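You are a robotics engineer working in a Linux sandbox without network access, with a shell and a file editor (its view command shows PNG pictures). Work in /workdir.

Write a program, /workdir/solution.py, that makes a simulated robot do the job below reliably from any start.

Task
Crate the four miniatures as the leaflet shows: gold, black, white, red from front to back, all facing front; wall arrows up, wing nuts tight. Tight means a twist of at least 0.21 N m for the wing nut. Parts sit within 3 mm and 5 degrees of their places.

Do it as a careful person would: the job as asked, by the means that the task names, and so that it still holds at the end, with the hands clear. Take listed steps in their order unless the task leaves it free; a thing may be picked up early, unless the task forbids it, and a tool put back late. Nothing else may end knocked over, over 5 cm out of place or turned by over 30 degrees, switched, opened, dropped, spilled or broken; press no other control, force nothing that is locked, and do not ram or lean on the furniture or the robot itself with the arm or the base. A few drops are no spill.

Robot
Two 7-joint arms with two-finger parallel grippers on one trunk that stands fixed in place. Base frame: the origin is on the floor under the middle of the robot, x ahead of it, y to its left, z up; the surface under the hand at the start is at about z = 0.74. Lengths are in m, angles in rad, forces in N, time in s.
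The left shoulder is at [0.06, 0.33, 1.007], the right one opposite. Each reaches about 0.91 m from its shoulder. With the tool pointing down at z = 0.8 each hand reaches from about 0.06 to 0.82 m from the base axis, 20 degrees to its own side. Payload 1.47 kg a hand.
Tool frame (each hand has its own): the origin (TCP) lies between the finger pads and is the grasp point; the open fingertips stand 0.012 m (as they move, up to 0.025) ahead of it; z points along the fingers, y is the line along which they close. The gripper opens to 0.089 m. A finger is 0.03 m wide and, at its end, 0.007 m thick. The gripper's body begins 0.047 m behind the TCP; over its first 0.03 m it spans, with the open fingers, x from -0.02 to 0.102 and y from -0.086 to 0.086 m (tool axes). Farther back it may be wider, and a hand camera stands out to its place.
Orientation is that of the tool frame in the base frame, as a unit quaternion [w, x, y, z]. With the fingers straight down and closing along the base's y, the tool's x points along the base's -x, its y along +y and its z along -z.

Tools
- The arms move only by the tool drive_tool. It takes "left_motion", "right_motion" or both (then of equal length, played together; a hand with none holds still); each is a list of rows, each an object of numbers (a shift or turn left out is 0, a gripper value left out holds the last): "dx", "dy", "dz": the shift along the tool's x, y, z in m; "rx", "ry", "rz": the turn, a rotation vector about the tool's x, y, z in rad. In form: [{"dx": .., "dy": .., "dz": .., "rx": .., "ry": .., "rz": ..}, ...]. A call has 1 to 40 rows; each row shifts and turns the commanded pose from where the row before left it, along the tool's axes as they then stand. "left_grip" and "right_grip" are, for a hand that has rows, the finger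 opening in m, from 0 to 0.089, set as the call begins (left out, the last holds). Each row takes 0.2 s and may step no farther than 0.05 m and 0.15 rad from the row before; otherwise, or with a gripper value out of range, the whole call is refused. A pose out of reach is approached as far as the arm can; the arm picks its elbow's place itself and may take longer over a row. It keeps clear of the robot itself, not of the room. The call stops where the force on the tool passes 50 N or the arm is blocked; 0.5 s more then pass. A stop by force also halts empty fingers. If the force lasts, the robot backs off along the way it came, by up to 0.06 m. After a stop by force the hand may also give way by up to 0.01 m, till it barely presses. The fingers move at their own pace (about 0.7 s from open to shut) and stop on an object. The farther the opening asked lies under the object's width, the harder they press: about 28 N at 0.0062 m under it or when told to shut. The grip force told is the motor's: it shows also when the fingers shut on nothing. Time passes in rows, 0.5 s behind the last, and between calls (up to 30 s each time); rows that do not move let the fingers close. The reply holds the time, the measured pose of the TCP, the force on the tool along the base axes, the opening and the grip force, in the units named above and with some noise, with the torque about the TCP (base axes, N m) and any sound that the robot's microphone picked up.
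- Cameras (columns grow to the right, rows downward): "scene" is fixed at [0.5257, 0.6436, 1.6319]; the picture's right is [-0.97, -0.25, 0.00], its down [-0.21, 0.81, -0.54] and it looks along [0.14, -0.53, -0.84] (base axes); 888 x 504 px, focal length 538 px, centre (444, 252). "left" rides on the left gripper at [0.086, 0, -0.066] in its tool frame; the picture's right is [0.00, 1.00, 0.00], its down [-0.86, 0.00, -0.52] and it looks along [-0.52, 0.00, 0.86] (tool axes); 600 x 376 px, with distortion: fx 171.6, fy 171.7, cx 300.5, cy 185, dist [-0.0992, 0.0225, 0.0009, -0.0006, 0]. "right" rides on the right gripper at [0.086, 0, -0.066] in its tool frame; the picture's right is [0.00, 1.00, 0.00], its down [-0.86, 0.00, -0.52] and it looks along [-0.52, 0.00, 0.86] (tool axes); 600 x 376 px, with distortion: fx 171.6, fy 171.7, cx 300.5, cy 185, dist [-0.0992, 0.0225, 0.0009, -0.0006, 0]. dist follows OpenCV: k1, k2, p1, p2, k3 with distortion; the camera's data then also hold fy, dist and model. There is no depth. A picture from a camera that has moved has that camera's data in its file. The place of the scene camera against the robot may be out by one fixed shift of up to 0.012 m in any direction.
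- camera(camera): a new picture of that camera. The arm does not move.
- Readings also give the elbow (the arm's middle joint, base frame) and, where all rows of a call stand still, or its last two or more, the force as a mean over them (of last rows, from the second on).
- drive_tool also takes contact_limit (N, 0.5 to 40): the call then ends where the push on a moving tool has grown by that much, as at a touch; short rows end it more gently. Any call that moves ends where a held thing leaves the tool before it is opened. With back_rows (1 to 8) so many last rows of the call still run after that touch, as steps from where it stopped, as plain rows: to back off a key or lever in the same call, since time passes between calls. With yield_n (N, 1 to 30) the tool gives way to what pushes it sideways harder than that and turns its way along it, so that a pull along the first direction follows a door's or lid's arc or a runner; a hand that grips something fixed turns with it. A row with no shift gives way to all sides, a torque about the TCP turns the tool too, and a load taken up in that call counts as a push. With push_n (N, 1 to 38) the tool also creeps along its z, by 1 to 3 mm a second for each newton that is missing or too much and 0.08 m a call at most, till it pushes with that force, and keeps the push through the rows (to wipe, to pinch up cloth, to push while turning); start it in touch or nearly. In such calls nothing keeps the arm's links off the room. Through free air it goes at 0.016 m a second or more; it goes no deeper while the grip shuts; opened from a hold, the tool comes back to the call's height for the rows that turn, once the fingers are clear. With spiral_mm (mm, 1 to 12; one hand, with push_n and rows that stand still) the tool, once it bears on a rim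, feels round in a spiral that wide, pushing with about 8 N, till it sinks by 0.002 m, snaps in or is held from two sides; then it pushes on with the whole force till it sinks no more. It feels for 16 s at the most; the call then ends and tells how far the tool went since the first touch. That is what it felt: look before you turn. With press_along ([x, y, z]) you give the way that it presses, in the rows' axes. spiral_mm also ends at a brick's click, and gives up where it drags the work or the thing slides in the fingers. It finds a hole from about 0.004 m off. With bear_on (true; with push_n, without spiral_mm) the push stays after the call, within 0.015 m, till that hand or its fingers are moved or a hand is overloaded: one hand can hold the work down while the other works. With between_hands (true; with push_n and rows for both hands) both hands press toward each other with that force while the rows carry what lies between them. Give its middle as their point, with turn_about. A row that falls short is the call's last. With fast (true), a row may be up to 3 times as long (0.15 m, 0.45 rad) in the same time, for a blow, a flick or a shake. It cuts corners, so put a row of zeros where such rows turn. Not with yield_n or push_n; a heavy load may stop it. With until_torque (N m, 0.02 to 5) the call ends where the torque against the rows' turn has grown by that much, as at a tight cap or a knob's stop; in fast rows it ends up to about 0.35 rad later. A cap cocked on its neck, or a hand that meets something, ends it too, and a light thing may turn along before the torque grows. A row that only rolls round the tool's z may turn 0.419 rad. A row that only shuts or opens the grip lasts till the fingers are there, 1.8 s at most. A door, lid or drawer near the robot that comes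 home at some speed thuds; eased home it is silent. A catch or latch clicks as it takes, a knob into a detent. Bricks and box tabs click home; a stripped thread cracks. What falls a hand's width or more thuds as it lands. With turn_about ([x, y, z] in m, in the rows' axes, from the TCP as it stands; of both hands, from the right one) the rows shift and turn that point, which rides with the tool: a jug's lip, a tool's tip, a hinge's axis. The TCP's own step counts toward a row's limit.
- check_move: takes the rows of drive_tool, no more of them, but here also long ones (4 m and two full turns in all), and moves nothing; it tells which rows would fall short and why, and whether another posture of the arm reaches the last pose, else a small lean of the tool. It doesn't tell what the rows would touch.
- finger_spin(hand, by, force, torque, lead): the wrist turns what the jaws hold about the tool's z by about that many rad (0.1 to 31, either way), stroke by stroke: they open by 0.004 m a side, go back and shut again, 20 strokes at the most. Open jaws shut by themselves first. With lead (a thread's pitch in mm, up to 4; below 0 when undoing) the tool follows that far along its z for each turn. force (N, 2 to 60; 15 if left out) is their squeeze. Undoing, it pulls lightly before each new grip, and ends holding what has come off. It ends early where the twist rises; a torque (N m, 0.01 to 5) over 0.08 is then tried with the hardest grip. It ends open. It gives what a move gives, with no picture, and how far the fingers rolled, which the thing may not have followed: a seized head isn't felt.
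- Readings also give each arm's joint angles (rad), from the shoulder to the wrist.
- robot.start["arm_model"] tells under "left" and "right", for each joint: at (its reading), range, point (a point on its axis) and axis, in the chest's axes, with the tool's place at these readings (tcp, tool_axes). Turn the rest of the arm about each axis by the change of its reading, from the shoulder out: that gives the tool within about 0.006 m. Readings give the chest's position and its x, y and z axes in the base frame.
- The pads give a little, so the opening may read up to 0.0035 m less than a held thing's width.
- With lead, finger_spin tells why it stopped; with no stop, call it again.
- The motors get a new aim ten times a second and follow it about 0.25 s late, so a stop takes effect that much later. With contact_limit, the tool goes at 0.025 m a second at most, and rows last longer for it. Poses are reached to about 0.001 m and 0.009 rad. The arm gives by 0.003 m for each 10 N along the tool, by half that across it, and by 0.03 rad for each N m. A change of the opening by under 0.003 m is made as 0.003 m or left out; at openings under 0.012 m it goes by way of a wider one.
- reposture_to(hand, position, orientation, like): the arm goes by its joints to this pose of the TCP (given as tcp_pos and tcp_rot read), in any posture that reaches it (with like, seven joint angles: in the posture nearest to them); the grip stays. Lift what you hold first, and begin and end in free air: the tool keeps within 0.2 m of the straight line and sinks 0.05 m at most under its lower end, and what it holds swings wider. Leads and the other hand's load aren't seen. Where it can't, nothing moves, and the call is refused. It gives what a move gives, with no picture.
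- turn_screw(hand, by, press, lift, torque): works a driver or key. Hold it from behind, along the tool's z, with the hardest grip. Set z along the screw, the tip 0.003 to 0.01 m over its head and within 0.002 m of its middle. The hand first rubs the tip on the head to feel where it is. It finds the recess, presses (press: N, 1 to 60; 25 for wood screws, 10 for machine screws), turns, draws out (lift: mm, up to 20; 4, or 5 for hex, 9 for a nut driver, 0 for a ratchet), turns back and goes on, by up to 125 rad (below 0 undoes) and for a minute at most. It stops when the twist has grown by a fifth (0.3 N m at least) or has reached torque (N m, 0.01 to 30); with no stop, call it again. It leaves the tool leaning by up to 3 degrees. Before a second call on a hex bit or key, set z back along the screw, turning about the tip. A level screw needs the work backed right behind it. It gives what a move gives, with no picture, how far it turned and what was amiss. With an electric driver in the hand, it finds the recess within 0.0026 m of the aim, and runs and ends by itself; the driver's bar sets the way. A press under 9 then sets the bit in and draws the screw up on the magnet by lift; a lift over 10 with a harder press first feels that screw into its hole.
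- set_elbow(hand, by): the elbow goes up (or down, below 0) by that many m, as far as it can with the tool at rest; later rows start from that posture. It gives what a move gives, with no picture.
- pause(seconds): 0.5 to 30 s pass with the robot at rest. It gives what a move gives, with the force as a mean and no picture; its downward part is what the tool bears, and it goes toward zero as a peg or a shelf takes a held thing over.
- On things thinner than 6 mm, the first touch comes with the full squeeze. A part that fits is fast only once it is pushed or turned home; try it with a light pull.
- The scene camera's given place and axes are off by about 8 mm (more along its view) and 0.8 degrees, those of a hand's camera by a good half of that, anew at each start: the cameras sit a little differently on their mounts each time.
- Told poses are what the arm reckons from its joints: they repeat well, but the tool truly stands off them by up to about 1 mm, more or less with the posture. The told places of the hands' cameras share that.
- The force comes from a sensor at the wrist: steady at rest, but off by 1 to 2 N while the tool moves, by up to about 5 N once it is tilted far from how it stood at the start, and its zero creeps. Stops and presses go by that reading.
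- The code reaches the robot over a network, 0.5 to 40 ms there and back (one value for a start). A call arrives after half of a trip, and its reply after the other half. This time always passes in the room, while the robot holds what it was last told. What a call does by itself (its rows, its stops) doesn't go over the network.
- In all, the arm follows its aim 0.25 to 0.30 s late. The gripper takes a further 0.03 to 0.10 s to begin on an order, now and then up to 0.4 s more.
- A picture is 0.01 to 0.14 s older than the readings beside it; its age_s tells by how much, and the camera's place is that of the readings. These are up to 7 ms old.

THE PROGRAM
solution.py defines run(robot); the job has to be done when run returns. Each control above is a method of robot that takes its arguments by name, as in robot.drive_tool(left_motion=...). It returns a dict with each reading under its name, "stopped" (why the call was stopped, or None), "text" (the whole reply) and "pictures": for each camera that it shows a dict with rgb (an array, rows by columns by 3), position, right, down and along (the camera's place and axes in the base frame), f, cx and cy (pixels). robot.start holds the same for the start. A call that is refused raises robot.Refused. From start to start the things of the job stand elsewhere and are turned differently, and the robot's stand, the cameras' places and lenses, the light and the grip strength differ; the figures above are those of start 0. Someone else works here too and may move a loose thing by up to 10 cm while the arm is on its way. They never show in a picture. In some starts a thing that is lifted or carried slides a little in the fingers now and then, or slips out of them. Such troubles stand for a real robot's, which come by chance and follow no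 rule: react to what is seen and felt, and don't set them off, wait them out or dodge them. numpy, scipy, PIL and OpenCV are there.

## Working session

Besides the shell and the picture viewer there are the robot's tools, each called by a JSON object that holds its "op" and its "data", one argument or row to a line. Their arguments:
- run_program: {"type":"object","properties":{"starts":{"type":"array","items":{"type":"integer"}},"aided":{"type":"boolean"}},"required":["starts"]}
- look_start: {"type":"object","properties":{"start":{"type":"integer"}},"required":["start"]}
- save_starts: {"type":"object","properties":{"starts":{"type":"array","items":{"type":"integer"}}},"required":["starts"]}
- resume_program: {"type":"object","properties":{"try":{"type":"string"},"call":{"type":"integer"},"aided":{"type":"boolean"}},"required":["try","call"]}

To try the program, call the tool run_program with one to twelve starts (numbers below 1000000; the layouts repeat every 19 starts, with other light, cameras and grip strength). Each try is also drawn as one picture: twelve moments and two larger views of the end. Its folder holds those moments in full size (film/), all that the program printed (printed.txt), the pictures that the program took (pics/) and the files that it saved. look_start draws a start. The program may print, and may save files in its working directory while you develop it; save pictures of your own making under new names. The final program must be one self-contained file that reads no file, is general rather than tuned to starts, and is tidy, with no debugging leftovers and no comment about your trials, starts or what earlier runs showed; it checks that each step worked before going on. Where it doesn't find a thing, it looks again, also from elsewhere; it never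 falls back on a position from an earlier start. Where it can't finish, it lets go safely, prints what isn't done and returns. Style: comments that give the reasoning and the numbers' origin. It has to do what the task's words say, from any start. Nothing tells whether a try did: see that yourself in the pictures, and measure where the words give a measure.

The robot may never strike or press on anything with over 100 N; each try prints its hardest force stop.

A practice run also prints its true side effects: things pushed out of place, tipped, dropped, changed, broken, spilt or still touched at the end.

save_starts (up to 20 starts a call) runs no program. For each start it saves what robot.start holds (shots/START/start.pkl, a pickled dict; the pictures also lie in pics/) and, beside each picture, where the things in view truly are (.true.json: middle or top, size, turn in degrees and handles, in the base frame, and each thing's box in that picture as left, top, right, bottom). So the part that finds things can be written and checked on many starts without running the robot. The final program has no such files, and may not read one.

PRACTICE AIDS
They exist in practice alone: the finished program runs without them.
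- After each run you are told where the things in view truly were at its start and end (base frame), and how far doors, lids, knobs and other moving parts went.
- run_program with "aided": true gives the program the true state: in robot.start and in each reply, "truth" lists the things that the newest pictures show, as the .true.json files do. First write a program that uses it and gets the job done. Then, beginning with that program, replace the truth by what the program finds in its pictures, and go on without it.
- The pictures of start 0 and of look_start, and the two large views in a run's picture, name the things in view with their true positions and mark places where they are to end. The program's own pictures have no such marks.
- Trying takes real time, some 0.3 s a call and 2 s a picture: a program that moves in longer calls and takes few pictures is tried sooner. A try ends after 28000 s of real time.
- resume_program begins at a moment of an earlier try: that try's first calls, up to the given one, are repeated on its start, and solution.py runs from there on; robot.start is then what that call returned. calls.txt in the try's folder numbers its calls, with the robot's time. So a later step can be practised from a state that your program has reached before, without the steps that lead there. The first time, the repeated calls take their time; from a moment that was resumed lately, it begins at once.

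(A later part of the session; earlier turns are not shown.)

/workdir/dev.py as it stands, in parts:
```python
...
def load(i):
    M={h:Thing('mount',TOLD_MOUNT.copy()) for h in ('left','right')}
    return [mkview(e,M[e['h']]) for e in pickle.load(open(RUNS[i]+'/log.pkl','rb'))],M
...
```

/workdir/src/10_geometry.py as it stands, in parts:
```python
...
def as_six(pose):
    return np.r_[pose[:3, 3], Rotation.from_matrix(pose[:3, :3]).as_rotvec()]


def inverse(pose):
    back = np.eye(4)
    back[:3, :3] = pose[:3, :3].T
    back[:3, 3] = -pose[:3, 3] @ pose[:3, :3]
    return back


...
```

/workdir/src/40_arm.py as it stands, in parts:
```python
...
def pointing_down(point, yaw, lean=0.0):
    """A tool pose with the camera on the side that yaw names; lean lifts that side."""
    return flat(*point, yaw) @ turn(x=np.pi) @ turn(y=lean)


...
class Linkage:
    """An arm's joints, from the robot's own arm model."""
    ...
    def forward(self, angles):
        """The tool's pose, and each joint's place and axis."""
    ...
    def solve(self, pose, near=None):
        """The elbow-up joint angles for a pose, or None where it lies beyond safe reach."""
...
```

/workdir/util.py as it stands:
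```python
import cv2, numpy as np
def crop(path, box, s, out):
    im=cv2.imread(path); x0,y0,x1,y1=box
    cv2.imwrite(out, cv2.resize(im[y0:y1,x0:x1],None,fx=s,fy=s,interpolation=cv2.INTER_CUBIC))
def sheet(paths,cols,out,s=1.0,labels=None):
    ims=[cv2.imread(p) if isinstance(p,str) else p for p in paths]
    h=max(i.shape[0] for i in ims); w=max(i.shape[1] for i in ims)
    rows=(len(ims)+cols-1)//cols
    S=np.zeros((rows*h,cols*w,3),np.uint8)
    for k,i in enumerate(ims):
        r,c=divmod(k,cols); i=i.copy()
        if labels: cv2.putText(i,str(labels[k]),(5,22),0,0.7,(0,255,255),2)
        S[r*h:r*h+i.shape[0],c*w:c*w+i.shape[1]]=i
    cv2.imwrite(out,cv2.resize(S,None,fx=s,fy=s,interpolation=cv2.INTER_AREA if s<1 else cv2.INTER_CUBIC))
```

View /workdir/v/a.png

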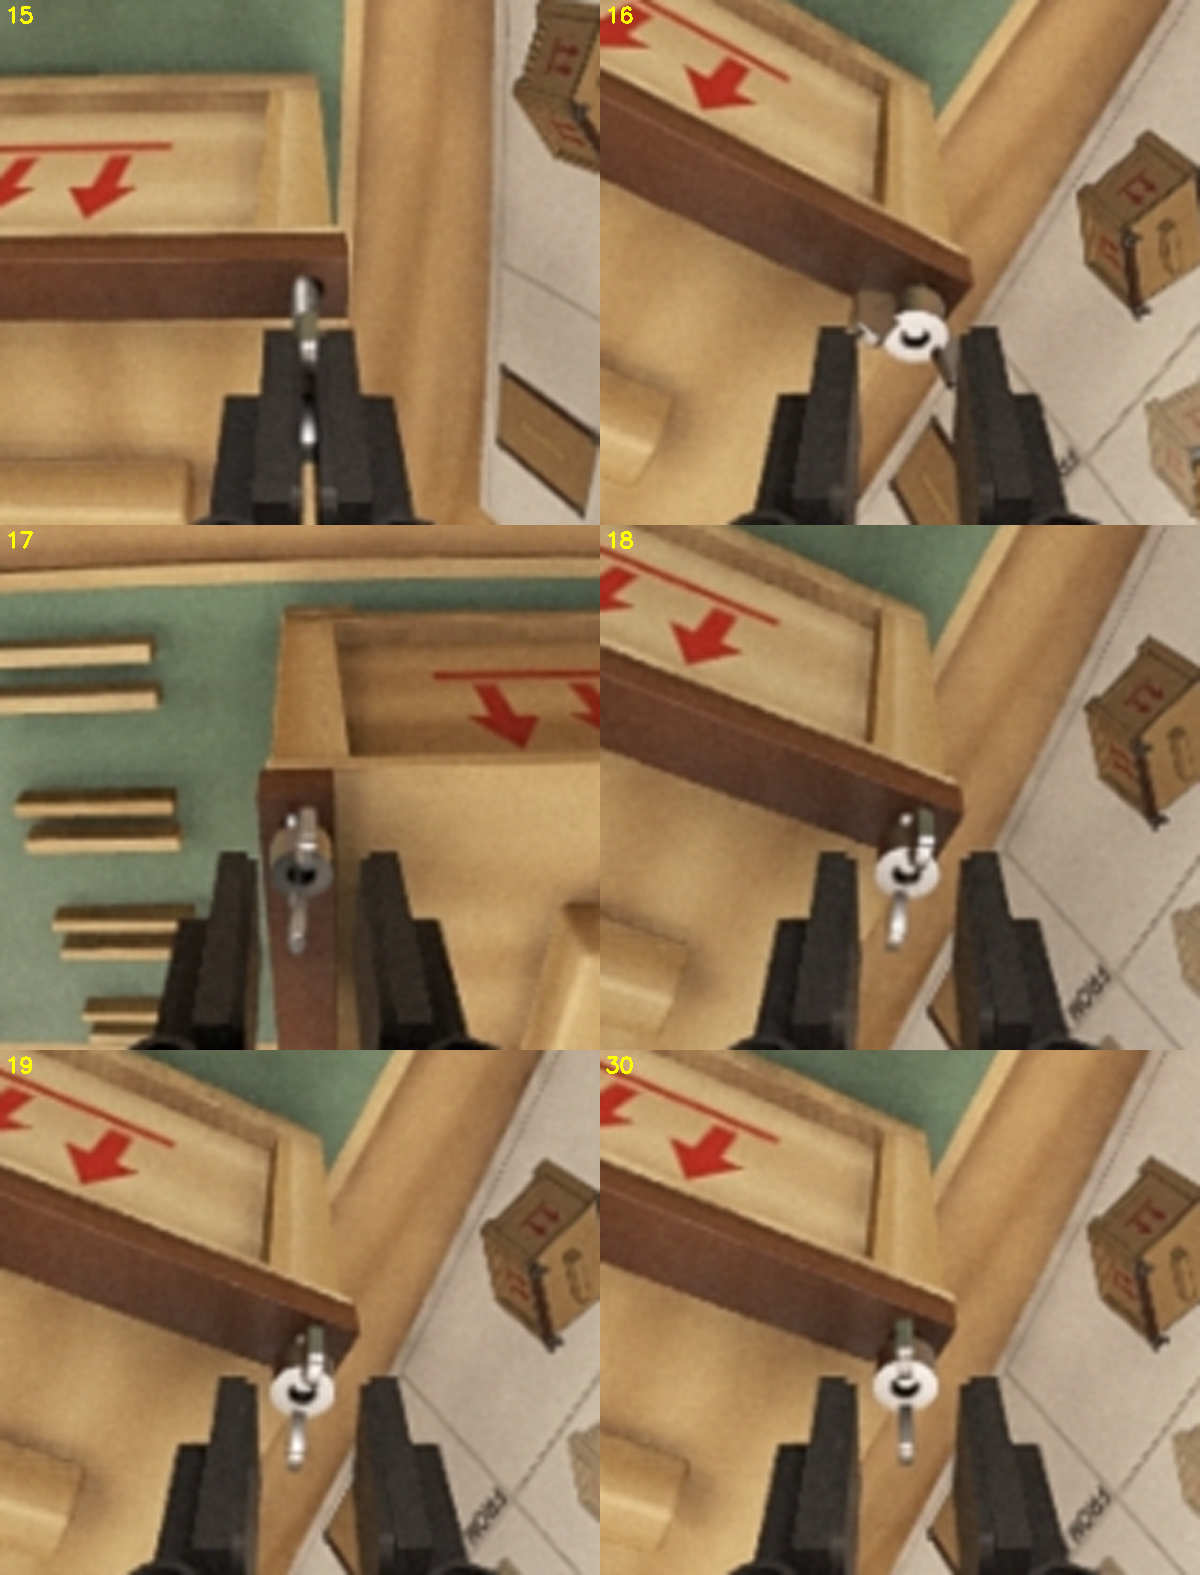

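```bash
cd /workdir && sed -n '/1230\./,+14p' runs/021_start3/calls.txt | cut -c1-220 | head -20; cat dev.py | head -40; cat > t20.py <<'E'
from dev import *
import pickle
from scipy.optimize import least_squares
st=pickle.load(open('shots/3/start.pkl','rb'))
L=Linkage(st,'right')
x,y=.565-L.shoulder[0],.065-L.shoulder[1]
P=lambda r:pointing_down((.565,.065,.9515),np.arctan2(y,x)-r)
g=L.solve(P(-1.85)); s0=L.solve(P(1.85))
def f(q):
    a=np.r_[q[:2],-0.6,q[2:]]; return as_six(inverse(P(1.85))@L.forward(a)[0])
q=least_squares(f,np.delete(s0,2)).x; s=np.r_[q[:2],-0.6,q[2:]]
print(s.round(2),g.round(2))
for k in np.linspace(0,1,9): print(((L.forward(s+(g-s)*k)[0][:3,3]-P(0)[:3,3])*1e3).round(1))
E
python t20.py
```

```text
772 1230.6 s drive_tool
773 1231.7 s drive_tool
774 1236.4 s reposture_to
775 1237.4 s drive_tool
776 1238.6 s drive_tool
777 1239.9 s drive_tool
778 1239.9 s camera
779 1242.0 s drive_tool
780 1244.6 s drive_tool
781 1245.7 s drive_tool
782 1250.4 s reposture_to
783 1251.5 s drive_tool
784 1252.6 s drive_tool
785 1254.0 s drive_tool
786 1254.0 s camera
import pickle,glob,os,sys,time,json
src=''.join(open(f).read() for f in sorted(glob.glob('/workdir/src/[1-9]*_*.py')))
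exec(compile(src,'solution','exec'))
from util import sheet
np.set_printoptions(precision=2,suppress=True,linewidth=170)
def cam_pose(p):
    R=np.array([p['right'],p['down'],p['along']],float).T; u,_,vt=np.linalg.svd(R)
    T=np.eye(4); T[:3,:3]=u@vt; T[:3,3]=p['position']; return T
def tcp_pose(l,h):
    q=l[h+'_tcp_rot']; T=np.eye(4); T[:3,:3]=Rotation.from_quat([*q[1:],q[0]]).as_matrix(); T[:3,3]=l[h+'_tcp_pos']; return T
def bgr(a): return cv2.cvtColor(np.clip(a,0,255).astype(np.uint8),cv2.COLOR_RGB2BGR)
def draw(view,targets,things,s=3,box=None,col=(0,255,255)):
    im=cv2.resize(bgr(view.rgb),None,fx=s,fy=s,interpolation=cv2.INTER_CUBIC)
    for t in targets:
        ch=view.edge_points(t,things); uv=(view.project(apply(view.to_camera(t),t.shape.points[ch]))+.5)*s-.5
        for u in uv: cv2.circle(im,(int(u[0]*16),int(u[1]*16)),int(9*max(1,s/3)),col,-1,cv2.LINE_AA,4)
    if box: im=im[int(box[1]*s):int(box[3]*s),int(box[0]*s):int(box[2]*s)]
    return im
def edge_report(views,thing,things,minn=25,reach=2):
    """per edge: 3D offset (mm) that best explains the residuals"""
    acc={}
    for v in views:
        t=v.gripper if thing is None else thing
        g=Edges(v,t,things,reach)
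        if not len(g.points): continue
        e,w,sl,_=g.misfit(1.2); own=sl@v.to_camera(t)[:3,:3]
        for k in np.unique(t.shape.edge[g.chosen]):
            m=t.shape.edge[g.chosen]==k; a=acc.setdefault(k,[np.zeros((3,3)),np.zeros(3),0,0])
            a[0]+=own[m].T@(own[m]*w[m,None]); a[1]+=own[m].T@(e[m]*w[m]); a[2]+=m.sum(); a[3]+=w[m].sum()
    out=[]
    for k,(H,b,n,w) in sorted(acc.items()):
        if n<minn: continue
        H=H+np.eye(3)*1e6; d=-np.linalg.solve(H,b); P=t.shape.points[t.shape.edge==k]
        out.append((P.mean(0)*1e3,t.shape.along[t.shape.edge==k][0],d*1e3,np.sqrt(np.diag(np.linalg.inv(H)))*1e3,n,w/n))
    return out
RUNS={int(d.split('start')[1])%19:d for d in sorted(glob.glob('/workdir/runs/009_*')+glob.glob('/workdir/runs/010_*')+glob.glob('/workdir/runs/011_*'))}
def mkview(e,mount):
    v=View(dict(rgb=e['rgb'],f=e['focal'][0],fy=e['focal'][1],cx=e['centre'][0]+.5,cy=e['centre'][1]+.5,dist=e['lens']),e['h'],mount,e['tool'],e['opening']); v.tag=e['tag']; return v
def load(i):
    M={h:Thing('mount',TOLD_MOUNT.copy()) for h in ('left','right')}
[ 1.04  0.7  -0.6   1.2   0.38  1.35  1.66] [ 0.66  0.63  0.    1.21 -0.    1.3  -1.85]
[-0. -0. -0.]
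[-0.3 -1.9 -5.2]
[-0.6 -3.2 -8.9]
[ -0.9  -3.8 -11. ]
[ -1.   -3.9 -11.8]
[ -1.1  -3.6 -11. ]
[-0.9 -2.7 -8.8]
[-0.6 -1.5 -5.1]
[-0. -0. -0.]
```

```bash
cd /workdir; cat src/50_find.py
```

```text
# ------------------------------------------------------------------ finding things

# A colour is told by three logarithms against the mat's colour in the same camera, which takes
# out light and colour cast: green, red over green, blue over green.  Middle and spread of each:
COLOURS = {
    "mat": ((-0.05, 0.0, 0.0), (0.35, 0.05, 0.05)),
    "bench": ((-0.05, 0.43, -0.24), (0.25, 0.06, 0.06)),
    "wood": ((0.38, 0.34, -0.17), (0.22, 0.06, 0.06)),
    "black comb": ((-0.6, 0.21, 0.18), (0.3, 0.06, 0.06)),
    "blue comb": ((0.15, -0.19, 0.42), (0.45, 0.08, 0.09)),
    "batten": ((-0.4, 0.46, -0.03), (0.3, 0.08, 0.08)),
    "paper": ((0.7, 0.22, 0.08), (0.25, 0.06, 0.08)),
    "gold": ((0.2, 0.45, -0.8), (0.5, 0.12, 0.25)),
    "red": ((-0.4, 1.0, 0.09), (0.5, 0.3, 0.1)),
}


def features(view):
    red, green, blue = np.log((cv2.GaussianBlur(view.rgb, (0, 0), 0.7) + 3) / np.float32(view.mount.colour + 3)).transpose(2, 0, 1)
    return np.array([green, red - green, blue - green])


def likeness(view, *names):
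    """For each pixel, how likely it has one of these colours rather than another."""
    if view.likely is None:
        seen = features(view).transpose(1, 2, 0)
        scores = {name: np.exp(-0.5 * (((seen - np.float32(middle)) / np.float32(spread)) ** 2).sum(-1))
                  for name, (middle, spread) in COLOURS.items()}
        total = sum(scores.values()) + 0.003        # the rest is "none of them"
        view.likely = {name: score / total for name, score in scores.items()}
    return sum(view.likely[name] for name in names)


class Chart:
    """A level grid, in which several pictures are laid over each other.
    What the known things or the fingers cover is left out."""

    def __init__(self, frame, xs, ys, cell, views, known=()):
        self.frame, self.cell, self.views = frame, cell, views
        self.xs, self.ys = np.arange(*xs, cell), np.arange(*ys, cell)
        self.grid = np.stack(np.meshgrid(self.xs, self.ys, [0.0], indexing="ij"), -1)[:, :, 0]
        self.bare = [np.float32(~view.covered(known)) for view in views]

    def draw(self, layers, height):
        """The mean of each view's layers at that height, near views counting most, and where any shows it."""
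        total, weights = 0.0, 1e-9
        for view, bare in zip(self.views, self.bare):
            points = apply(inverse(view.camera) @ self.frame @ shift(z=height), self.grid)
            pixels = view.project(points)
            weight = view.inside(pixels) * view.colours(pixels, bare) / np.linalg.norm(points, axis=-1) ** 3
            total = total + weight * np.array([view.colours(pixels, np.float32(a)) for a in layers(view)])
            weights = weights + weight
        return *np.float32(total / weights), np.float32(weights > 1)

    def oddness(self, height):
        """How far each cell's colour is from its surroundings (0 to 1), and where it is shown.
        The board's rim and the wood's grain run along the chart's axes, so a median along
        one of them keeps these and loses only small things.  Shade counts little."""
        *layers, shown = self.draw(features, height)
        layers, distances = np.array(layers), []
        for axis in (1, 2):
            index = np.arange(layers.shape[axis])
            copies = [layers.take(index + round(k * 0.009 / self.cell), axis, mode="clip") for k in range(-4, 5)]
            distances.append((((layers - np.median(copies, axis=0)).T / (0.4, 0.07, 0.07)).T ** 2).sum(0))
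        distance = np.min(distances, axis=0)
        return np.float32(distance / (distance + 1)), shown

    def mean(self, values, shown, kernel, doubt=0.15):
        """The values' mean under the kernel; it shrinks where little of the kernel is shown."""
        kernel = np.float32(kernel / kernel.sum())
        total, count = (cv2.filter2D(a, -1, kernel, borderType=cv2.BORDER_CONSTANT) for a in (values * shown, shown))
        return total / (count * (1 - doubt) + doubt)

    def rectangles(self, inner, outer, shown, size, yaws, allowed, count, border=8 * MM):
        """The best places, as (score, pose), for a rectangle that is inner within and outer round it."""
        half = int((np.hypot(*size) / 2 + 1.5 * border) / self.cell) + 2
        x, y = np.mgrid[-half:half + 1, -half:half + 1] * self.cell
        scores = []
        for yaw in yaws:
            outside = np.maximum(np.abs(x * np.cos(yaw) + y * np.sin(yaw)) - size[0] / 2,
                                 np.abs(y * np.cos(yaw) - x * np.sin(yaw)) - size[1] / 2)
            scores.append(self.mean(inner, shown, outside < 0)
                          * self.mean(outer, shown, (outside > self.cell) & (outside < self.cell + border)))
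        best, yaws, found = np.max(scores, axis=0) * allowed, yaws[np.argmax(scores, axis=0)], []
        for _ in range(count):
            row, column = np.unravel_index(best.argmax(), best.shape)
            place = flat(self.xs[row], self.ys[column], 0, yaws[row, column])
            found.append((best[row, column], self.frame @ place))
            best[(np.abs(apply(inverse(place), self.grid)[..., :2]) < 0.8 * np.array(size)).all(-1)] = 0
        return found


def find_board(views, height):
    """The green mat with wood round it, somewhere ahead where both arms can work.  Colour cast moves
    red over green by less than the 0.4 that lies between the two, so this needs no reference colour."""
    def layers(view):
        redness = np.log((view.rgb[..., 0] + 3) / (view.rgb[..., 1] + 3))
        return redness < 0.06, redness > 0.15

    chart = Chart(shift(z=height), (0.05, 1.0), (-0.8, 0.8), 5 * MM, views)
    (score, place), = chart.rectangles(*chart.draw(layers, 0), 2 * MM * np.array(MAT), np.arange(-20, 21, 2) * DEG,
                                       np.abs(chart.ys) < 0.25, 1, 20 * MM)
    # Parts cover about half of the mat, so the board scores 0.35 to 0.5.
    return place if score > 0.25 else None


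def mat_colour(views, board):
    spots = apply(board.pose, [(x * MM, y * MM, 0) for x in range(-150, 150, 10) for y in range(-410, 410, 10)])
    seen = np.vstack([v.colours(p)[v.inside(p)] for v in views for p in [v.pixels(spots)]])
    return np.median(seen[(seen[:, 1] > 0.96 * seen[:, 0]) & (seen[:, 1] > seen[:, 2]) & (seen[:, 1] > 30)], axis=0)


GROUND = ("mat", "bench", "wood")
PAINT = {"black comb": ("black comb",), "blue comb": ("blue comb",), "batten": ("batten",),
         "lid": ("wood",), "crate": ("wood",), "wall": ("wood",)}
# The rolls about its length in which each kind of part can come to rest, in degrees.
RESTS = {"black comb": (0, 90, -90, 180), "blue comb": (0, 90, -90, 180), "batten": (0, 90),
         "lid": (0,), "crate": (0,), "nut": (0, 90)}


def resting(kind, roll):
    """A part's pose over the middle of the spot on which it rests, and its size as it lies."""
    rolled = turn(x=roll * DEG)
    corners = apply(rolled, SHAPES[kind].corners)
    low, high = corners.min(0), corners.max(0)
    return shift(*-(low + high)[:2] / 2, -low[2]) @ rolled, high - low


def nearest_views(views, point, count=3):
    showing = [v for v in views if v.inside(v.pixels(point), 25) and not v.covered([])[tuple(np.int32(v.pixels(point))[::-1])]]
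    return sorted(showing, key=lambda v: np.linalg.norm(v.camera[:3, 3] - point))[:count]


def agreement(thing, views, things):
    """How much of a part's outline has its colour, less what has it just outside."""
    inside, outside = [], []
    for view in views:
        body, bare = view.outline(thing), ~view.covered([t for t in things if t is not thing and t.kind != "board"])
        like = 1 - likeness(view, *GROUND) if thing.kind == "nut" else likeness(view, *PAINT[thing.kind])
        inside.append(like[body & bare])
        outside.append(like[view.outline(thing, grow=4) & ~view.outline(thing, grow=1) & bare])
    inside, outside = np.concatenate(inside), np.concatenate(outside)
    return inside.sum() / (len(inside) + 20) - outside.sum() / (len(outside) + 20)


def overhangs(thing, board):
    corners = apply(inverse(board.pose) @ thing.pose, thing.shape.corners)
    return (np.abs(corners[:, :2]) / MM - MAT).max() > BOARD_RIM


def slack_at_rest(thing, board):
    """How far a fit may move a part that lies about.  On the board it lies level;
    over the board's edge it may be rolled or lie lower."""
    sunk, rolled = (0.004, 0.1) if overhangs(thing, board) else (0.0007, 0.005)
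    upright = np.abs(thing.pose[2, :3]) > 0.7
    return np.r_[np.where(upright, sunk, 0.004), np.where(upright, 0.05, [rolled, rolled / 3, rolled / 3])]


def bed(thing, board):
    """A fit leaves a part up to 1 mm in or over the board; this lays it level on it.
    A nut's body lies on the board or on the bench; if it has rolled onto a wing, level jaws still take it."""
    if thing.kind == "nut":
        pose = inverse(board.pose) @ thing.pose
        (x, y, _), body = apply(pose, [(0, 0, 9 * MM), (0, 0, NUT_BODY / 2 * MM)])
        ground = -BOARD_THICK * MM * ((np.abs(body[:2]) / MM - MAT).max() > BOARD_RIM)
        roll, yaw = (0, yaw_of(pose)) if pose[2, 2] > 0.7 else (90, np.arctan2(pose[0, 2], -pose[1, 2]))
        thing.pose = board.pose @ flat(x, y, ground, yaw) @ resting("nut", roll)[0]
    elif not overhangs(thing, board):
        up = thing.pose[:3, :3].T @ board.pose[:3, 2]
        middle = shift(*thing.shape.bounds.mean(0))
        pose = thing.pose @ middle @ turn(*np.cross(np.round(up), up)) @ inverse(middle)
        thing.pose = shift(z=-apply(inverse(board.pose) @ pose, thing.shape.corners)[:, 2].min()) @ pose


def settle(kind, place, views, board, things):
    """Tries each way in which a part may lie at this place.  Returns the best as (score, thing)."""
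    tries, odds = [], []
    for roll, spin in itertools.product(RESTS[kind], (0, 90) if kind in ("lid", "crate") else (0,)):
        thing = Thing(kind, place @ turn(z=spin * DEG) @ resting(kind, roll)[0])
        tries.append(thing)
        if overhangs(thing, board) and kind not in ("lid", "crate"):
            # With one side on the bench, 9 mm lower, it is rolled by about 20 degrees.
            tries += [Thing(kind, place @ shift(z=-6 * MM) @ resting(kind, roll + 18 * side)[0]) for side in SIDES]
        odds += [0.85 if roll else 1.0] * (len(tries) - len(odds))      # in doubt, it is right side up
    scores = [fit(views, [t], {t: slack_at_rest(t, board)}, things, (7, 4, 2))[0][0] * agreement(t, views, things) * odd
              for t, odd in zip(tries, odds)]
    if DEBUG: print(kind,np.round(scores,2),[int(np.degrees(np.arccos(t.pose[2,2]))) for t in tries])
    return max(scores), tries[np.argmax(scores)]


def search(kind, chart, board, things, allowed, count):
    """The likeliest parts of a kind in a chart, best first.  The colour gives places;
    the model's edges then tell the exact pose, and which side is up."""
    height = {"lid": LID_THICK, "crate": FLOOR}.get(kind, SHAPES[kind].bounds[1, 2] / MM * 0.7) * MM
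    inner, shown = chart.draw(lambda view: [likeness(view, *PAINT[kind])], height)
    places = chart.rectangles(inner, 1 - inner, shown, resting(kind, 0)[1][:2], np.arange(0, 180, 5) * DEG,
                              allowed, count + 1)
    found = []
    for score, place in places:
        if score > 0.15 and len(found) < count:
            # True parts score 0.3 to 0.85, patches of like colour up to 0.2.
            score, thing = settle(kind, place, nearest_views(chart.views, place[:3, 3], 4), board, things)
            found += [thing] * int(score > 0.25)
    return found


def settle_nut(place, views, board, things):
    """The nut near a place, as (score, thing).  It is bright metal that mirrors the mat, so it is told
    by being unlike its surroundings: each way it may lie is drawn as each camera would see it on the
    ground, and the best matches are fitted by their edges."""
    x, y, _ = apply(inverse(board.pose), place[:3, 3])
    outside = max(abs(x) / MM - MAT[0], abs(y) / MM - MAT[1]) - BOARD_RIM
    ground = board.pose @ shift(x, y, -np.clip(outside / 2, 0, BOARD_THICK) * MM)
    maps = []
    for view in views:
        odd, shown = Chart(ground, (-0.05, 0.0505), (-0.05, 0.0505), MM, [view], things).oddness(0)
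        maps.append((odd - 0.45) * shown)

    def match(pose):
        """The score for each shift by up to 12 mm."""
        total = 0
        for view, odd in zip(views, maps):
            eye, mask = apply(inverse(ground), view.camera[:3, 3]), np.zeros((77, 77), np.uint8)
            for solid in SHAPES["nut"].solids:
                rays = apply(pose, solid.corners) - eye
                cells = (eye - rays * eye[2] / rays[:, 2:])[:, 1::-1] / MM + 38
                cv2.fillConvexPoly(mask, cv2.convexHull(np.int32(cells * 16)), 1, shift=4)
            total = total + cv2.matchTemplate(odd, np.float32(mask), cv2.TM_CCORR)
        return total / len(views)

    tries = []
    for roll, yaws in ((0, range(0, 180, 15)), (90, range(0, 360, 15))):
        rest, matches = resting("nut", roll)[0], []
        for yaw in yaws:
            scores = match(turn(z=yaw * DEG) @ rest)
            row, column = np.unravel_index(scores.argmax(), scores.shape)
            matches.append((scores.max(), flat((row - 12) * MM, (column - 12) * MM, 0, yaw * DEG) @ rest))
        for _, pose in sorted(matches, key=lambda m: -m[0])[:2]:
            nut = Thing("nut", ground @ pose)
            slack = slack_at_rest(nut, board) * [0.5, 0.5, 0.5, 3, 3, 3]
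            slack[3:] = slack[3:].clip(0.1 if roll else 0, None)        # lying, it rocks on its round body
            (support, _), = fit(views, [nut], {nut: slack}, things, (3, 2, 2))
            cover = match(inverse(ground) @ nut.pose)[12, 12]
            tries.append((support ** 2 * max(cover, 0) ** 0.5 / 10, nut))
            if DEBUG: print('   ',roll,'%.2f %.0f'%(support,cover),end='')
    if DEBUG: print()
    return max(tries, key=lambda t: t[0])


def search_nuts(chart, board, things, allowed, count):
    odd, shown = chart.oddness(4 * MM)
    cells = apply(chart.frame @ shift(z=6 * MM), chart.grid).reshape(-1, 3)
    bare = np.all([t.shape.clearance(apply(inverse(t.pose), cells), 0.01) > 5 * MM for t in things], axis=0).reshape(odd.shape)
    found = []
    for score, place in chart.rectangles(odd, 1 - odd, shown * bare, (0.02, 0.02), np.zeros(1), allowed & bare, count + 5):
        if score > 0.25 and all(gap(place, nut.pose)[0] > 0.018 for _, nut in found):
            others = things + [nut for score, nut in found if score > 0.2]
            found.append(settle_nut(place, nearest_views(chart.views, place[:3, 3]), board, others))
    return sorted(found, key=lambda f: -f[0])


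def bench_edges(views, board):
    """Where the bench ends in front of the board and on its right, there at the room's wall (board's frame)."""
    chart = Chart(board.pose, (-0.4, 0.15), (-0.9, 0.4), 4 * MM, views)
    wood, shown = chart.draw(lambda view: [likeness(view, "bench", "wood")], -BOARD_THICK * MM)
    edges = []
    for axis, (places, across) in enumerate(((chart.xs, chart.ys), (chart.ys, chart.xs))):
        beside = np.abs(across) < MAT[1 - axis] * MM
        seen, wooden = (a.compress(beside, 1 - axis).sum(1 - axis) for a in (shown, wood * shown))
        ended = (wooden < 0.25 * seen) & (places < -(MAT[axis] + BOARD_RIM + 20) * MM)
        edges.append(places[ended].max(initial=places[0]))
    return edges


def face_colour(thing, views, things, xs, ys, zs, normal):
    """The median colour features of a patch (mm) on a part's face, or None if no picture shows it."""
    spots, seen = np.array(list(itertools.product(xs, ys, zs))) * MM, np.zeros((0, 3))
    for view in views:
        pose = view.to_camera(thing)
        points = apply(pose, spots)
        pixels = view.project(points)
        # At a glancing angle the patch would be only a few pixels deep.
        facing = -points @ pose[:3, :3] @ normal / (points ** 2).sum(1) > 1.2
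        good = facing & view.inside(pixels) & ~view.hidden(points, [t for t in things if t is not thing])
        if good.any():
            seen = np.vstack([seen, view.colours(pixels[good], features(view).transpose(1, 2, 0))])
    return np.median(seen, axis=0) if len(seen) >= len(spots) / 2 else None


def frame_colour(frame, views, things):
    """Gold lacks blue, red lacks green; black and white differ by brightness alone."""
    seen = face_colour(frame, views, things, range(-55, 56, 10), (-2, 0, 2), (FRAME_HEIGHT,), (0, 0, 1))
    if seen is None:
        return None
    green, red, blue = seen
    return "gold" if blue < -0.35 else "red" if red > 0.6 else "white" if green > 0.2 else "black"


def faces_forward(frame, views, things):
    """Whether the picture is on the model's -y side: its sky is grey or blue, the back is brown."""
    votes = []
    for side in SIDES:
        seen = face_colour(frame, views, things, range(-40, 41, 10), (5 * side,), (56, 62, 68), (0, side, 0))
        if seen is not None:
            votes.append(side * (seen[1] - seen[2] - 0.42))
    if DEBUG: print('  facing',np.array(votes))
    return sum(votes) > 0 if votes else None


def arrows_up(wall, views, things):
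    """The arrows stand on a red bar 35 mm over the wall's lower edge; the same spot under the upper edge is bare."""
    for side in SIDES:
        low, high = (face_colour(wall, views, things, (-4, 0, 4), (2.5 * side,), zs, (0, side, 0))
                     for zs in ((34, 35, 36), (76, 77, 78)))
        if DEBUG and low is not None and high is not None: print('  arrows',low[1]-high[1])
        if low is not None and high is not None and abs(low[1] - high[1]) > 0.08:
            return low[1] > high[1]
    return None


def rack_places(kind, board):
    y = FRAME_RACK_Y if kind == "miniature" else WALL_RACK_Y
    return [board.pose @ flat(x * MM, y * MM, 0, -np.pi / 2) for x in RACK_X]


# A part in a rack is held across, leans a little, and can slide along.
IN_RACK = (0.01, 0.001, 0.0007, 0.01, 0.003, 0.005)
DEBUG=0
```

```bash
cd /workdir && cat src/20_shapes.py src/30_fit.py
```

```text
# ------------------------------------------------------------------ solid models

class Solid:
    """A convex body: its face planes and its edges with the two faces that meet there."""

    def __init__(self, corners_mm, smooth=False, drawn=True):
        self.corners = np.array(corners_mm, float) * MM
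        hull = ConvexHull(self.corners)
        self.planes = np.unique(hull.equations.round(7), axis=0)
        self.edges, self.drawn = [], drawn
        for face, others in enumerate(hull.neighbors):
            for k, other in enumerate(others):
                n1, n2 = hull.equations[face, :3], hull.equations[other, :3]
                if other > face and n1 @ n2 < 0.999:
                    a, b = self.corners[np.delete(hull.simplices[face], k)]
                    # A facet's edge on a round surface shows only as its outline.
                    self.edges.append((a, b, n1, n2, smooth and n1 @ n2 > 0.8))
        # Points along all edges, for finding collisions.
        self.skin = np.vstack([np.linspace(a, b, 2 + int(min(np.linalg.norm(b - a) / (5 * MM), 60)))
                               for a, b, *_ in self.edges[::3 if smooth else 1]])


def box(xs, ys, zs, **options):
    return Solid(list(itertools.product(xs, ys, zs)), **options)


def slab(outline_xz, ys, **options):
    return Solid([(x, y, z) for x, z in outline_xz for y in ys], **options)


def rod(x, y, radius, zs):
    angles = np.arange(20) * np.pi / 10
    return Solid([(x + radius * np.cos(a), y + radius * np.sin(a), z) for a in angles for z in zs],
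                 smooth=True)


def ring(x, y, z, radius, up=1):
    """The rim of a hole in a level face, as edges."""
    rim = [np.array([x + radius * np.cos(a), y + radius * np.sin(a), z]) * MM
           for a in np.arange(13) * np.pi / 6]
    normal = np.array([0.0, 0.0, up])
    return [(a, b, normal, normal, False) for a, b in zip(rim, rim[1:])]


def line(a, b, normal):
    """A border between two colours on a flat face, as an edge."""
    normal = np.array(normal, float)
    return [(np.array(a) * MM, np.array(b) * MM, normal, normal, False)]


class Shape:
    """Solids and marks, with points sampled along all edges that can show."""

    def __init__(self, solids, marks=(), spacing=3.0):
        self.solids = solids
        most = max(len(s.planes) for s in solids)
        self.planes = np.array([np.pad(s.planes, ((0, most - len(s.planes)), (0, 0)), "edge")
                                for s in solids])
        self.low = np.array([s.corners.min(0) for s in solids])
        self.high = np.array([s.corners.max(0) for s in solids])
        self.corners = np.vstack([s.corners for s in solids])
        self.skin = np.vstack([s.skin for s in solids])
        self.bounds = np.array([self.low.min(0), self.high.max(0)])
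        edges, rows = [e for s in solids if s.drawn for e in s.edges] + list(marks), []
        for number, (a, b, n1, n2, outline) in enumerate(edges):
            count = int(np.ceil(np.linalg.norm(b - a) / (spacing * MM)))
            rows += [np.r_[a + (b - a) * (i + 0.5) / count, unit(b - a), n1, n2, outline, number]
                     for i in range(count)]
        rows = np.array(rows).reshape(-1, 14)
        # Where solids join, an edge is left only if they don't continue each other's faces:
        # of the three free quadrants round it, none or two are filled.
        points, n1, n2 = rows[:, :3], rows[:, 6:9], rows[:, 9:12]
        out, side = unit(n1 + n2) * 0.2 * MM, unit(n1 - n2) * 0.2 * MM
        filled = [self.clearance(points + d, MM) < 0 for d in (side - 0.3 * out, -side - 0.3 * out, out)]
        rows = rows[(np.sum(filled, axis=0) % 2 == 0) | (np.abs(n1 - n2).sum(1) == 0)]
        self.points, self.along, self.n1, self.n2 = (rows[:, k:k + 3] for k in (0, 3, 6, 9))
        self.outline_only, self.edge = rows[:, 12] > 0, rows[:, 13].astype(int)

    def clearance(self, points, far=0.1):
        """At least how far each point lies outside (below 0: inside), up to far."""
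        found = np.full(len(points), far)
        near = np.nonzero(np.maximum(self.bounds[0] - points, points - self.bounds[1]).max(1) < far)[0]
        apart = np.maximum(self.low - points[near, None], points[near, None] - self.high)
        point, solid = np.nonzero(apart.max(2) < far)
        planes = self.planes[solid]
        over = (np.einsum("npk,nk->np", planes[..., :3], points[near[point]]) + planes[..., 3]).max(1, initial=-1)
        boxed = np.linalg.norm(apart[point, solid].clip(0), axis=1)
        np.minimum.at(found, near[point], np.where(boxed > 0, np.maximum(over, boxed), over))
        return found

    def hides(self, eye, points, margin=-0.1 * MM):
        """Which of the points are hidden from the eye (both in the shape's own frame)."""
        rays = points - eye
        rays[np.abs(rays) < 1e-9] = 1e-9
        near = (self.low - abs(margin) - eye)[None] / rays[:, None]
        far = (self.high + abs(margin) - eye)[None] / rays[:, None]
        point, solid = np.nonzero(np.minimum(near, far).max(2).clip(0) < np.maximum(near, far).min(2).clip(None, 1))
        planes = self.planes[solid]
        start = planes[..., :3] @ eye + planes[..., 3] - margin
        slope = np.einsum("npk,nk->np", planes[..., :3], rays[point])
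        cross = -start / np.where(np.abs(slope) < 1e-12, 1e-12, slope)
        enter = np.where(slope <= -1e-12, cross, 0).max(1, initial=0)
        leave = np.where(slope > -1e-12, cross, 1).min(1, initial=1)
        hidden = np.zeros(len(points), bool)
        hidden[point[enter < leave]] = True
        return hidden


SIDES = (-1, 1)
CORNERS = list(itertools.product(SIDES, SIDES))

# Heights over the crate's feet, and places from its middle (mm); x runs front to back.
FLOOR, POST_TOP, STUD_TOP = 22.0, 134.0, 163.5
CHANNEL, GROOVE, STUD = 40.0, 76.5, 80.5
SLOTS = (-48.0, -16.0, 16.0, 48.0)
COMB_BACK, FRAME_HEIGHT, LID_THICK, BATTEN_THICK = 10.0, 90.0, 5.0, 12.0
NUT_BODY = 8.0


def crate_shape():
    solids = [box((-88, 88), (-88, 88), (12, FLOOR))]
    posts = (FLOOR, POST_TOP)
    for sx, sy in CORNERS:
        solids += [box((58 * sx, 88 * sx), (58 * sy, 88 * sy), (0, 12)),
                   box((73.6 * sx, 88 * sx), (73.6 * sy, 88 * sy), posts),
                   box((68 * sx, 73.6 * sx), (79.6 * sy, 88 * sy), posts),
                   box((79.6 * sx, 88 * sx), (68 * sy, 73.6 * sy), posts),
                   box((68 * sx, 73.4 * sx), (68 * sy, 73.4 * sy), posts),
                   rod(STUD * sx, STUD * sy, 3, (POST_TOP, STUD_TOP - 0.5)),
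                   box((-60, 60), (CHANNEL * sy + 14.4 * sx, CHANNEL * sy + 19.4 * sx), (FLOOR, FLOOR + 5)),
                   box((67.5 * sx, 72.5 * sx), (CHANNEL * sy - 13, CHANNEL * sy + 13), (FLOOR, FLOOR + 5))]
    return Shape(solids)


@functools.lru_cache(maxsize=None)
def comb_shape(kind, width=26):
    """A back with five teeth whose tips are chamfered by 2 mm toward the slots.
    It is of foam, and in a grip it narrows to the jaws' opening over its whole length."""
    def level(z):
        return z if kind == "black comb" else height - z

    height, ys = (26 if kind == "black comb" else 24), (-width / 2, width / 2)
    solids = [box((-66, 66), ys, (level(0), level(COMB_BACK)))]
    for middle in (-64, -32, 0, 32, 64):
        outline = [(np.clip(middle + side * half, -66, 66), level(z)) for side in SIDES
                   for half, z in ((9, COMB_BACK), (9, height - 3), (7, height))]
        solids.append(slab(outline, ys))
    return Shape(solids)


def frame_shape():
    """The picture faces -y.  On that side the moulding is rounded off; the back has a brown panel."""
    panel = [(-53, 6.6, 14), (53, 6.6, 14), (53, 6.6, 76), (-53, 6.6, 76)]
    return Shape([box((-66, 66), (-5.6, 6.6), (0, FRAME_HEIGHT)), box((-62, 62), (-6.5, -5.6), (4, 86), drawn=False)],
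                 [e for k in range(4) for e in line(panel[k - 1], panel[k], (0, 1, 0))])


def lid_shape():
    holes = [e for sx, sy in CORNERS for e in ring(STUD * sx, STUD * sy, LID_THICK, 4)]
    return Shape([box((-89, 89), (-89, 89), (0, LID_THICK)), box((-44, 44), (-10, 10), (LID_THICK, 28))], holes)


def batten_shape():
    holes = [e for side in SIDES for e in ring(STUD * side, 0, BATTEN_THICK, 3.8)]
    return Shape([box((-90, 90), (-9, 9), (0, BATTEN_THICK))], holes)


def nut_shape():
    wing = [(5.5, 1), (14.5, 7), (16, 16), (14.5, 18), (10, 18), (5, 8)]
    wings = [slab([(x * side, z) for x, z in wing], (-1.25, 1.25)) for side in SIDES]
    return Shape([rod(0, 0, 6.8, (0, NUT_BODY))] + wings, ring(0, 0, NUT_BODY, 3.2) + ring(0, 0, 0, 3.2, -1),
                 spacing=1.5)


# The board's frame lies in the middle of its green mat; the racks are pairs of cleats on it.
MAT, BOARD_RIM, BOARD_THICK = (156.7, 422.0), 8.0, 9.0
RACK_X, FRAME_RACK_Y, WALL_RACK_Y = (-120.0, -40.0, 40.0, 120.0), 185.0, 350.0


def board_shape():
    x1, y1 = np.add(MAT, BOARD_RIM)
    solids = [box((-x1, x1), (-y1, y1), (-BOARD_THICK, 0), drawn=False)]
    for x, side in itertools.product(RACK_X, SIDES):
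        solids += [box((x + 7 * side, x + 15 * side), (FRAME_RACK_Y - 40, FRAME_RACK_Y + 40), (0, 13)),
                   box((x + 3 * side, x + 11 * side), (WALL_RACK_Y - 45, WALL_RACK_Y + 45), (0, 19))]
    mat = [(MAT[0] * sx, MAT[1] * sy, 0) for sx, sy in ((-1, -1), (1, -1), (1, 1), (-1, 1))]
    return Shape(solids, [e for k in range(4) for e in line(mat[k - 1], mat[k], (0, 0, 1))], spacing=5.0)


# Each part's frame: origin under its middle, x along its length, y across the grip, z up.
SHAPES = {
    "board": board_shape(),
    "crate": crate_shape(),
    "black comb": comb_shape("black comb"),
    "blue comb": comb_shape("blue comb"),
    "miniature": frame_shape(),
    "wall": Shape([box((-73, 73), (-2.5, 2.5), (0, 112))]),
    "lid": lid_shape(),
    "batten": batten_shape(),
    "nut": nut_shape(),
}


def tip_reach(opening):
    """How far the fingertips stand ahead of the TCP: they swing on 55 mm links,
    which gives the stated 12 mm when open and 25 mm when nearly shut."""
    return np.sqrt(0.055 ** 2 - (opening / 2 - 0.009) ** 2) - 0.030


@functools.lru_cache(maxsize=None)
def gripper_at(half, tip, camera):
    solids = [Solid([(x * sx, y * sy, z) for sx, sy in CORNERS
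                     for x, y, z in ((24, 52, -45), (40, 52, -160))], drawn=False)]
    if camera:      # with its stalk, and the block on the other side
        solids += [slab(((75, -72), (96, -60), (108, -81), (87, -94)), (-13, 13), drawn=False),
                   slab(((30, -125), (30, -108), (75, -76), (80, -88)), (-5, 5), drawn=False),
                   box((-56, -25), (-22, 22), (-120, -78), drawn=False)]
    for side in SIDES:
        def out(*ys):
            return [side * (half + y) for y in ys]

        knuckle = (list(itertools.product((-16, 16), out(1, 16), (tip - 38, tip - 58)))
                   + list(itertools.product((-9, 9), out(max(42, 54 - half)), (tip - 64, tip - 84)))
                   + list(itertools.product((-16, 16), (side * 15, side * 35), (-50,))))
        solids += [box((-15, 15), out(0, 7), (tip - 38, tip)),
                   box((-12, 12), out(7, 13), (tip - 38, tip - 12), drawn=False),
                   Solid(knuckle, drawn=False)]
    return Shape(solids, spacing=2.0)


def gripper_shape(opening, camera=True):
    """The gripper in the tool's frame; only the pads' edges are sharp enough to fit."""
    opening = round(max(opening, 0.0) * 4000) / 4000
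    return gripper_at(opening / 2 / MM, tip_reach(opening) / MM, camera)


# ------------------------------------------------------------------ fitting models to pictures

class Thing:
    """Something with a pose: a part in the base frame, or fixed to the tool of the hand
    that holds it.  A camera's mount is a thing without a shape."""

    def __init__(self, kind, pose, shape=None):
        self.kind, self.pose, self.hand = kind, pose, None
        self.shape = shape or SHAPES.get(kind)
        self.colour = self.boxed = self.box = None
        self.move = None        # the last move that was begun with it
        self.seat = None        # once it is packed, its pose in the crate's frame
        self.vague = kind == "nut"      # it needs a closer look before it is grasped
        self.turns = 0.0        # how far a nut has been screwed on

    @property
    def middle(self):
        return apply(self.pose, self.shape.bounds.mean(0))

    @property
    def extent(self):
        """The lowest and highest corner of an upright box round it."""
        if self.boxed is not self.pose:
            corners = apply(self.pose, self.shape.corners)
            self.boxed, self.box = self.pose, (corners.min(0), corners.max(0))
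        return self.box


class View:
    """A hand camera's picture, with the tool's pose and the gripper as it then stood."""

    def __init__(self, picture, hand, mount, tool, opening):
        self.rgb = picture["rgb"].astype(np.float32)
        self.hand, self.mount, self.tool = hand, mount, tool
        self.likely = self.own = None
        self.watched = None     # the other hand's view of the same moment, if this one looks at its work
        self.focal = np.array([picture["f"], picture.get("fy", picture["f"])])
        # The told centre counts from the picture's corner, array indices from a pixel's middle.
        self.centre = np.array([picture["cx"], picture["cy"]]) - 0.5
        self.lens = np.array(picture.get("dist", np.zeros(5)), float)
        # Without the camera's own housing, which would hide everything.
        self.gripper = Thing("gripper", np.eye(4), gripper_shape(opening, camera=False))
        self.gripper.hand = hand

    @property
    def camera(self):
        return self.tool @ self.mount.pose

    def to_camera(self, thing, pose=None):
        pose = thing.pose if pose is None else pose
        if thing.hand == self.hand:
            return inverse(self.mount.pose) @ pose
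        return inverse(self.camera) @ (self.watched.tool @ pose if thing.hand else pose)

    def project(self, points):
        """Pixels of points in the camera's frame; those beside or behind it fall far outside."""
        depth = np.maximum(points[..., 2], 1e-4)
        x, y = (np.clip(points[..., k] / depth, -5, 5) for k in (0, 1))
        k1, k2, p1, p2, k3 = self.lens
        r2 = x * x + y * y
        radial = 1 + r2 * (k1 + r2 * (k2 + r2 * k3))
        bent = np.stack([x * radial + 2 * p1 * x * y + p2 * (r2 + 2 * x * x),
                         y * radial + p1 * (r2 + 2 * y * y) + 2 * p2 * x * y], -1)
        return bent * self.focal + self.centre

    def pixels(self, points):
        """Pixels of points in the base frame."""
        return self.project(apply(inverse(self.camera), points))

    def inside(self, pixels, border=4):
        return ((pixels >= border) & (pixels < np.array(self.rgb.shape[1::-1]) - border)).all(-1)

    def colours(self, pixels, image=None):
        image = self.rgb if image is None else image
        grid = pixels.astype(np.float32).reshape(len(pixels), -1, 2)
        found = cv2.remap(image, grid, None, cv2.INTER_LINEAR, borderMode=cv2.BORDER_REPLICATE)
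        return found.reshape(pixels.shape[:-1] + image.shape[2:])

    def hidden(self, points, things, but=None):
        """Which points (camera frame) lie behind a gripper or one of the things."""
        hidden = np.zeros(len(points), bool)
        for thing in [view.gripper for view in (self, self.watched) if view] + list(things):
            if thing.hand not in (None, self.hand) and not self.watched:
                continue
            back = inverse(self.to_camera(thing))
            # The gripper's model is rough, so it hides a little more than its size.
            margin = 1.5 * MM if thing.kind == "gripper" and thing is not but else -0.1 * MM
            hidden |= thing.shape.hides(back[:3, 3], apply(back, points), margin)
        return hidden

    def outline(self, thing, pose=None, grow=0):
        """A mask of the pixels that a thing covers."""
        mask, seen = np.zeros(self.rgb.shape[:2], np.uint8), self.to_camera(thing, pose)
        for solid in thing.shape.solids:
            points = apply(seen, solid.skin)
            points = points[np.hypot(points[:, 0], points[:, 1]) < 3 * points[:, 2]]
            if len(points) > 2:
                hull = cv2.convexHull(np.int32(self.project(points) * 16))
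                cv2.fillConvexPoly(mask, hull, 1, shift=4)
        return cv2.dilate(mask, np.ones((2 * grow + 1,) * 2, np.uint8)) > 0

    def covered(self, things):
        """A mask of the pixels that the gripper or one of the things covers."""
        if self.own is None:
            self.own = self.outline(self.gripper, grow=5)
        return np.any([self.own] + [self.outline(t, grow=1) for t in things], axis=0)

    def edge_points(self, thing, things):
        """The numbers of the thing's edge points that this picture shows."""
        shape, seen = thing.shape, self.to_camera(thing)
        sight = unit(inverse(seen)[:3, 3] - shape.points)
        f1, f2 = (sight * shape.n1).sum(1), (sight * shape.n2).sum(1)
        points = apply(seen, shape.points)
        shown = np.where(shape.outline_only, f1 * f2 < 0, np.maximum(f1, f2) > 0.05)
        shown &= self.inside(self.project(points)) & (np.abs((sight * shape.along).sum(1)) < 0.995)
        chosen = np.nonzero(shown)[0]
        others = [t for t in things if t is not thing] + [thing] * (thing is not self.gripper)
        return chosen[~self.hidden(points[chosen], others, but=thing)]


class Edges:
    """One thing's edge points in one picture, each with the colour steps found across it."""

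    STEP = 0.5      # px between the samples of a profile
    CHOICES = 4     # steps kept for each point

    def __init__(self, view, thing, things, reach):
        self.view, self.thing = view, thing
        shape, seen = thing.shape, view.to_camera(thing)
        chosen = view.edge_points(thing, things)
        here = view.project(apply(seen, shape.points[chosen]))
        ahead = view.project(apply(seen, shape.points[chosen] + 0.1 * MM * shape.along[chosen]))
        self.chosen, self.points, self.start = chosen, shape.points[chosen], here
        tangent = unit(ahead - here)
        self.normal = tangent[:, ::-1] * (1, -1)
        self.offsets = self.strength = np.zeros((0, self.CHOICES))
        if len(chosen):
            self.search(tangent, reach)

    def search(self, tangent, reach):
        across = np.arange(-reach - 1.5, reach + 1.6, self.STEP)
        grid = (self.start[:, None, None] + across[None, :, None, None] * self.normal[:, None, None]
                + np.array([-1.2, 0, 1.2])[None, None, :, None] * tangent[:, None, None])
        profile = self.view.colours(grid).mean(2)
        # The step over 2 px, as a share of the brightness there: shade then counts like light.
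        rise = np.linalg.norm(profile[:, 4:] - profile[:, :-4], axis=2)
        rise += np.linalg.norm(profile[:, 3:-1] - profile[:, 1:-3], axis=2)
        left, mid, right = rise[:, :-2], rise[:, 1:-1], rise[:, 2:]
        share = np.where((mid > left) & (mid >= right), mid, 0) / (profile[:, 3:-3].sum(2) + 90)
        best = np.argsort(-share, axis=1)[:, :self.CHOICES]
        left, mid, right, share = (np.take_along_axis(a, best, 1) for a in (left, mid, right, share))
        peak = 0.5 * (left - right) / np.minimum(left - 2 * mid + right, -1e-6)
        self.offsets = across[3:-3][best] + self.STEP * peak.clip(-0.5, 0.5)
        # Grain and wood figure give shares of about 0.02, true edges 0.05 to 0.5.
        self.strength = share ** 2 / (share ** 2 + 0.05 ** 2)

    def misfit(self, width):
        """Each point's distance (px) from its likeliest step, that step's weight, and
        how the distance changes as the point moves in the camera's frame."""
        points = apply(self.view.to_camera(self.thing), self.points)
        moved = self.view.project(points[:, None] + np.r_[np.zeros((1, 3)), 1e-5 * np.eye(3)])
        across = ((moved - self.start[:, None]) * self.normal[:, None]).sum(2)
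        errors = across[:, :1] - self.offsets
        weights = self.strength / (1 + (errors / width) ** 2) ** 2
        best = weights.argmax(1)[:, None]
        return (np.take_along_axis(errors, best, 1)[:, 0], np.take_along_axis(weights, best, 1)[:, 0],
                (across[:, 1:] - across[:, :1]) / 1e-5, points)


def fit(views, targets, free, things, reaches=(6, 3, 2)):
    """Moves the free things until the targets' edges lie on the pictures' colour steps.

    free maps each thing that may move to how far it is expected to (three shifts and three
    turns in its own frame; 0 holds one still).  things may hide edges.  reaches are the
    search widths (px) of the rounds.  Returns for each target the share of its shown edge
    points that found a step, and their number."""
    order = list(free)
    slack = np.concatenate([np.array(free[t], float) for t in order]) if order else np.zeros(0)
    loose = slack > 0
    first = [t.pose for t in order]
    for reach in reaches:
        groups = [Edges(view, target, things, reach) for view in views for target in targets
                  if target.kind != "gripper" or target is view.gripper]
        groups = [g for g in groups if len(g.points)]
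        for width in np.geomspace(reach, max(reach / 3, 0.8), 5 if order else 0):
            normal = np.diag(1 / slack[loose] ** 2)
            drift = np.concatenate([as_six(inverse(a) @ t.pose) for a, t in zip(first, order)])
            pull = drift[loose] / slack[loose] ** 2
            for group in groups:
                errors, weights, slope, points = group.misfit(width)
                rates = np.zeros((len(errors), len(slack)))
                for k, thing in enumerate(order):
                    if thing is group.thing:
                        own = slope @ group.view.to_camera(thing)[:3, :3]
                        rates[:, 6 * k:6 * k + 6] = np.c_[own, np.cross(group.points, own)]
                    elif thing is group.view.mount:
                        rates[:, 6 * k:6 * k + 6] = -np.c_[slope, np.cross(points, slope)]
                rates = rates[:, loose]
                normal += rates.T @ (rates * weights[:, None]) / width ** 2
                pull += rates.T @ (errors * weights) / width ** 2
            step = np.zeros(len(slack))
            step[loose] = -np.linalg.solve(normal, pull)
            for k, thing in enumerate(order):
                thing.pose = thing.pose @ nudge(step[6 * k:6 * k + 6])
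    support = []
    for target in targets:
        weights = np.concatenate([g.misfit(1.5)[1] for g in groups if g.thing is target] + [[]])
        support.append((weights.sum() / max(len(weights), 1), len(weights)))
    return support
```

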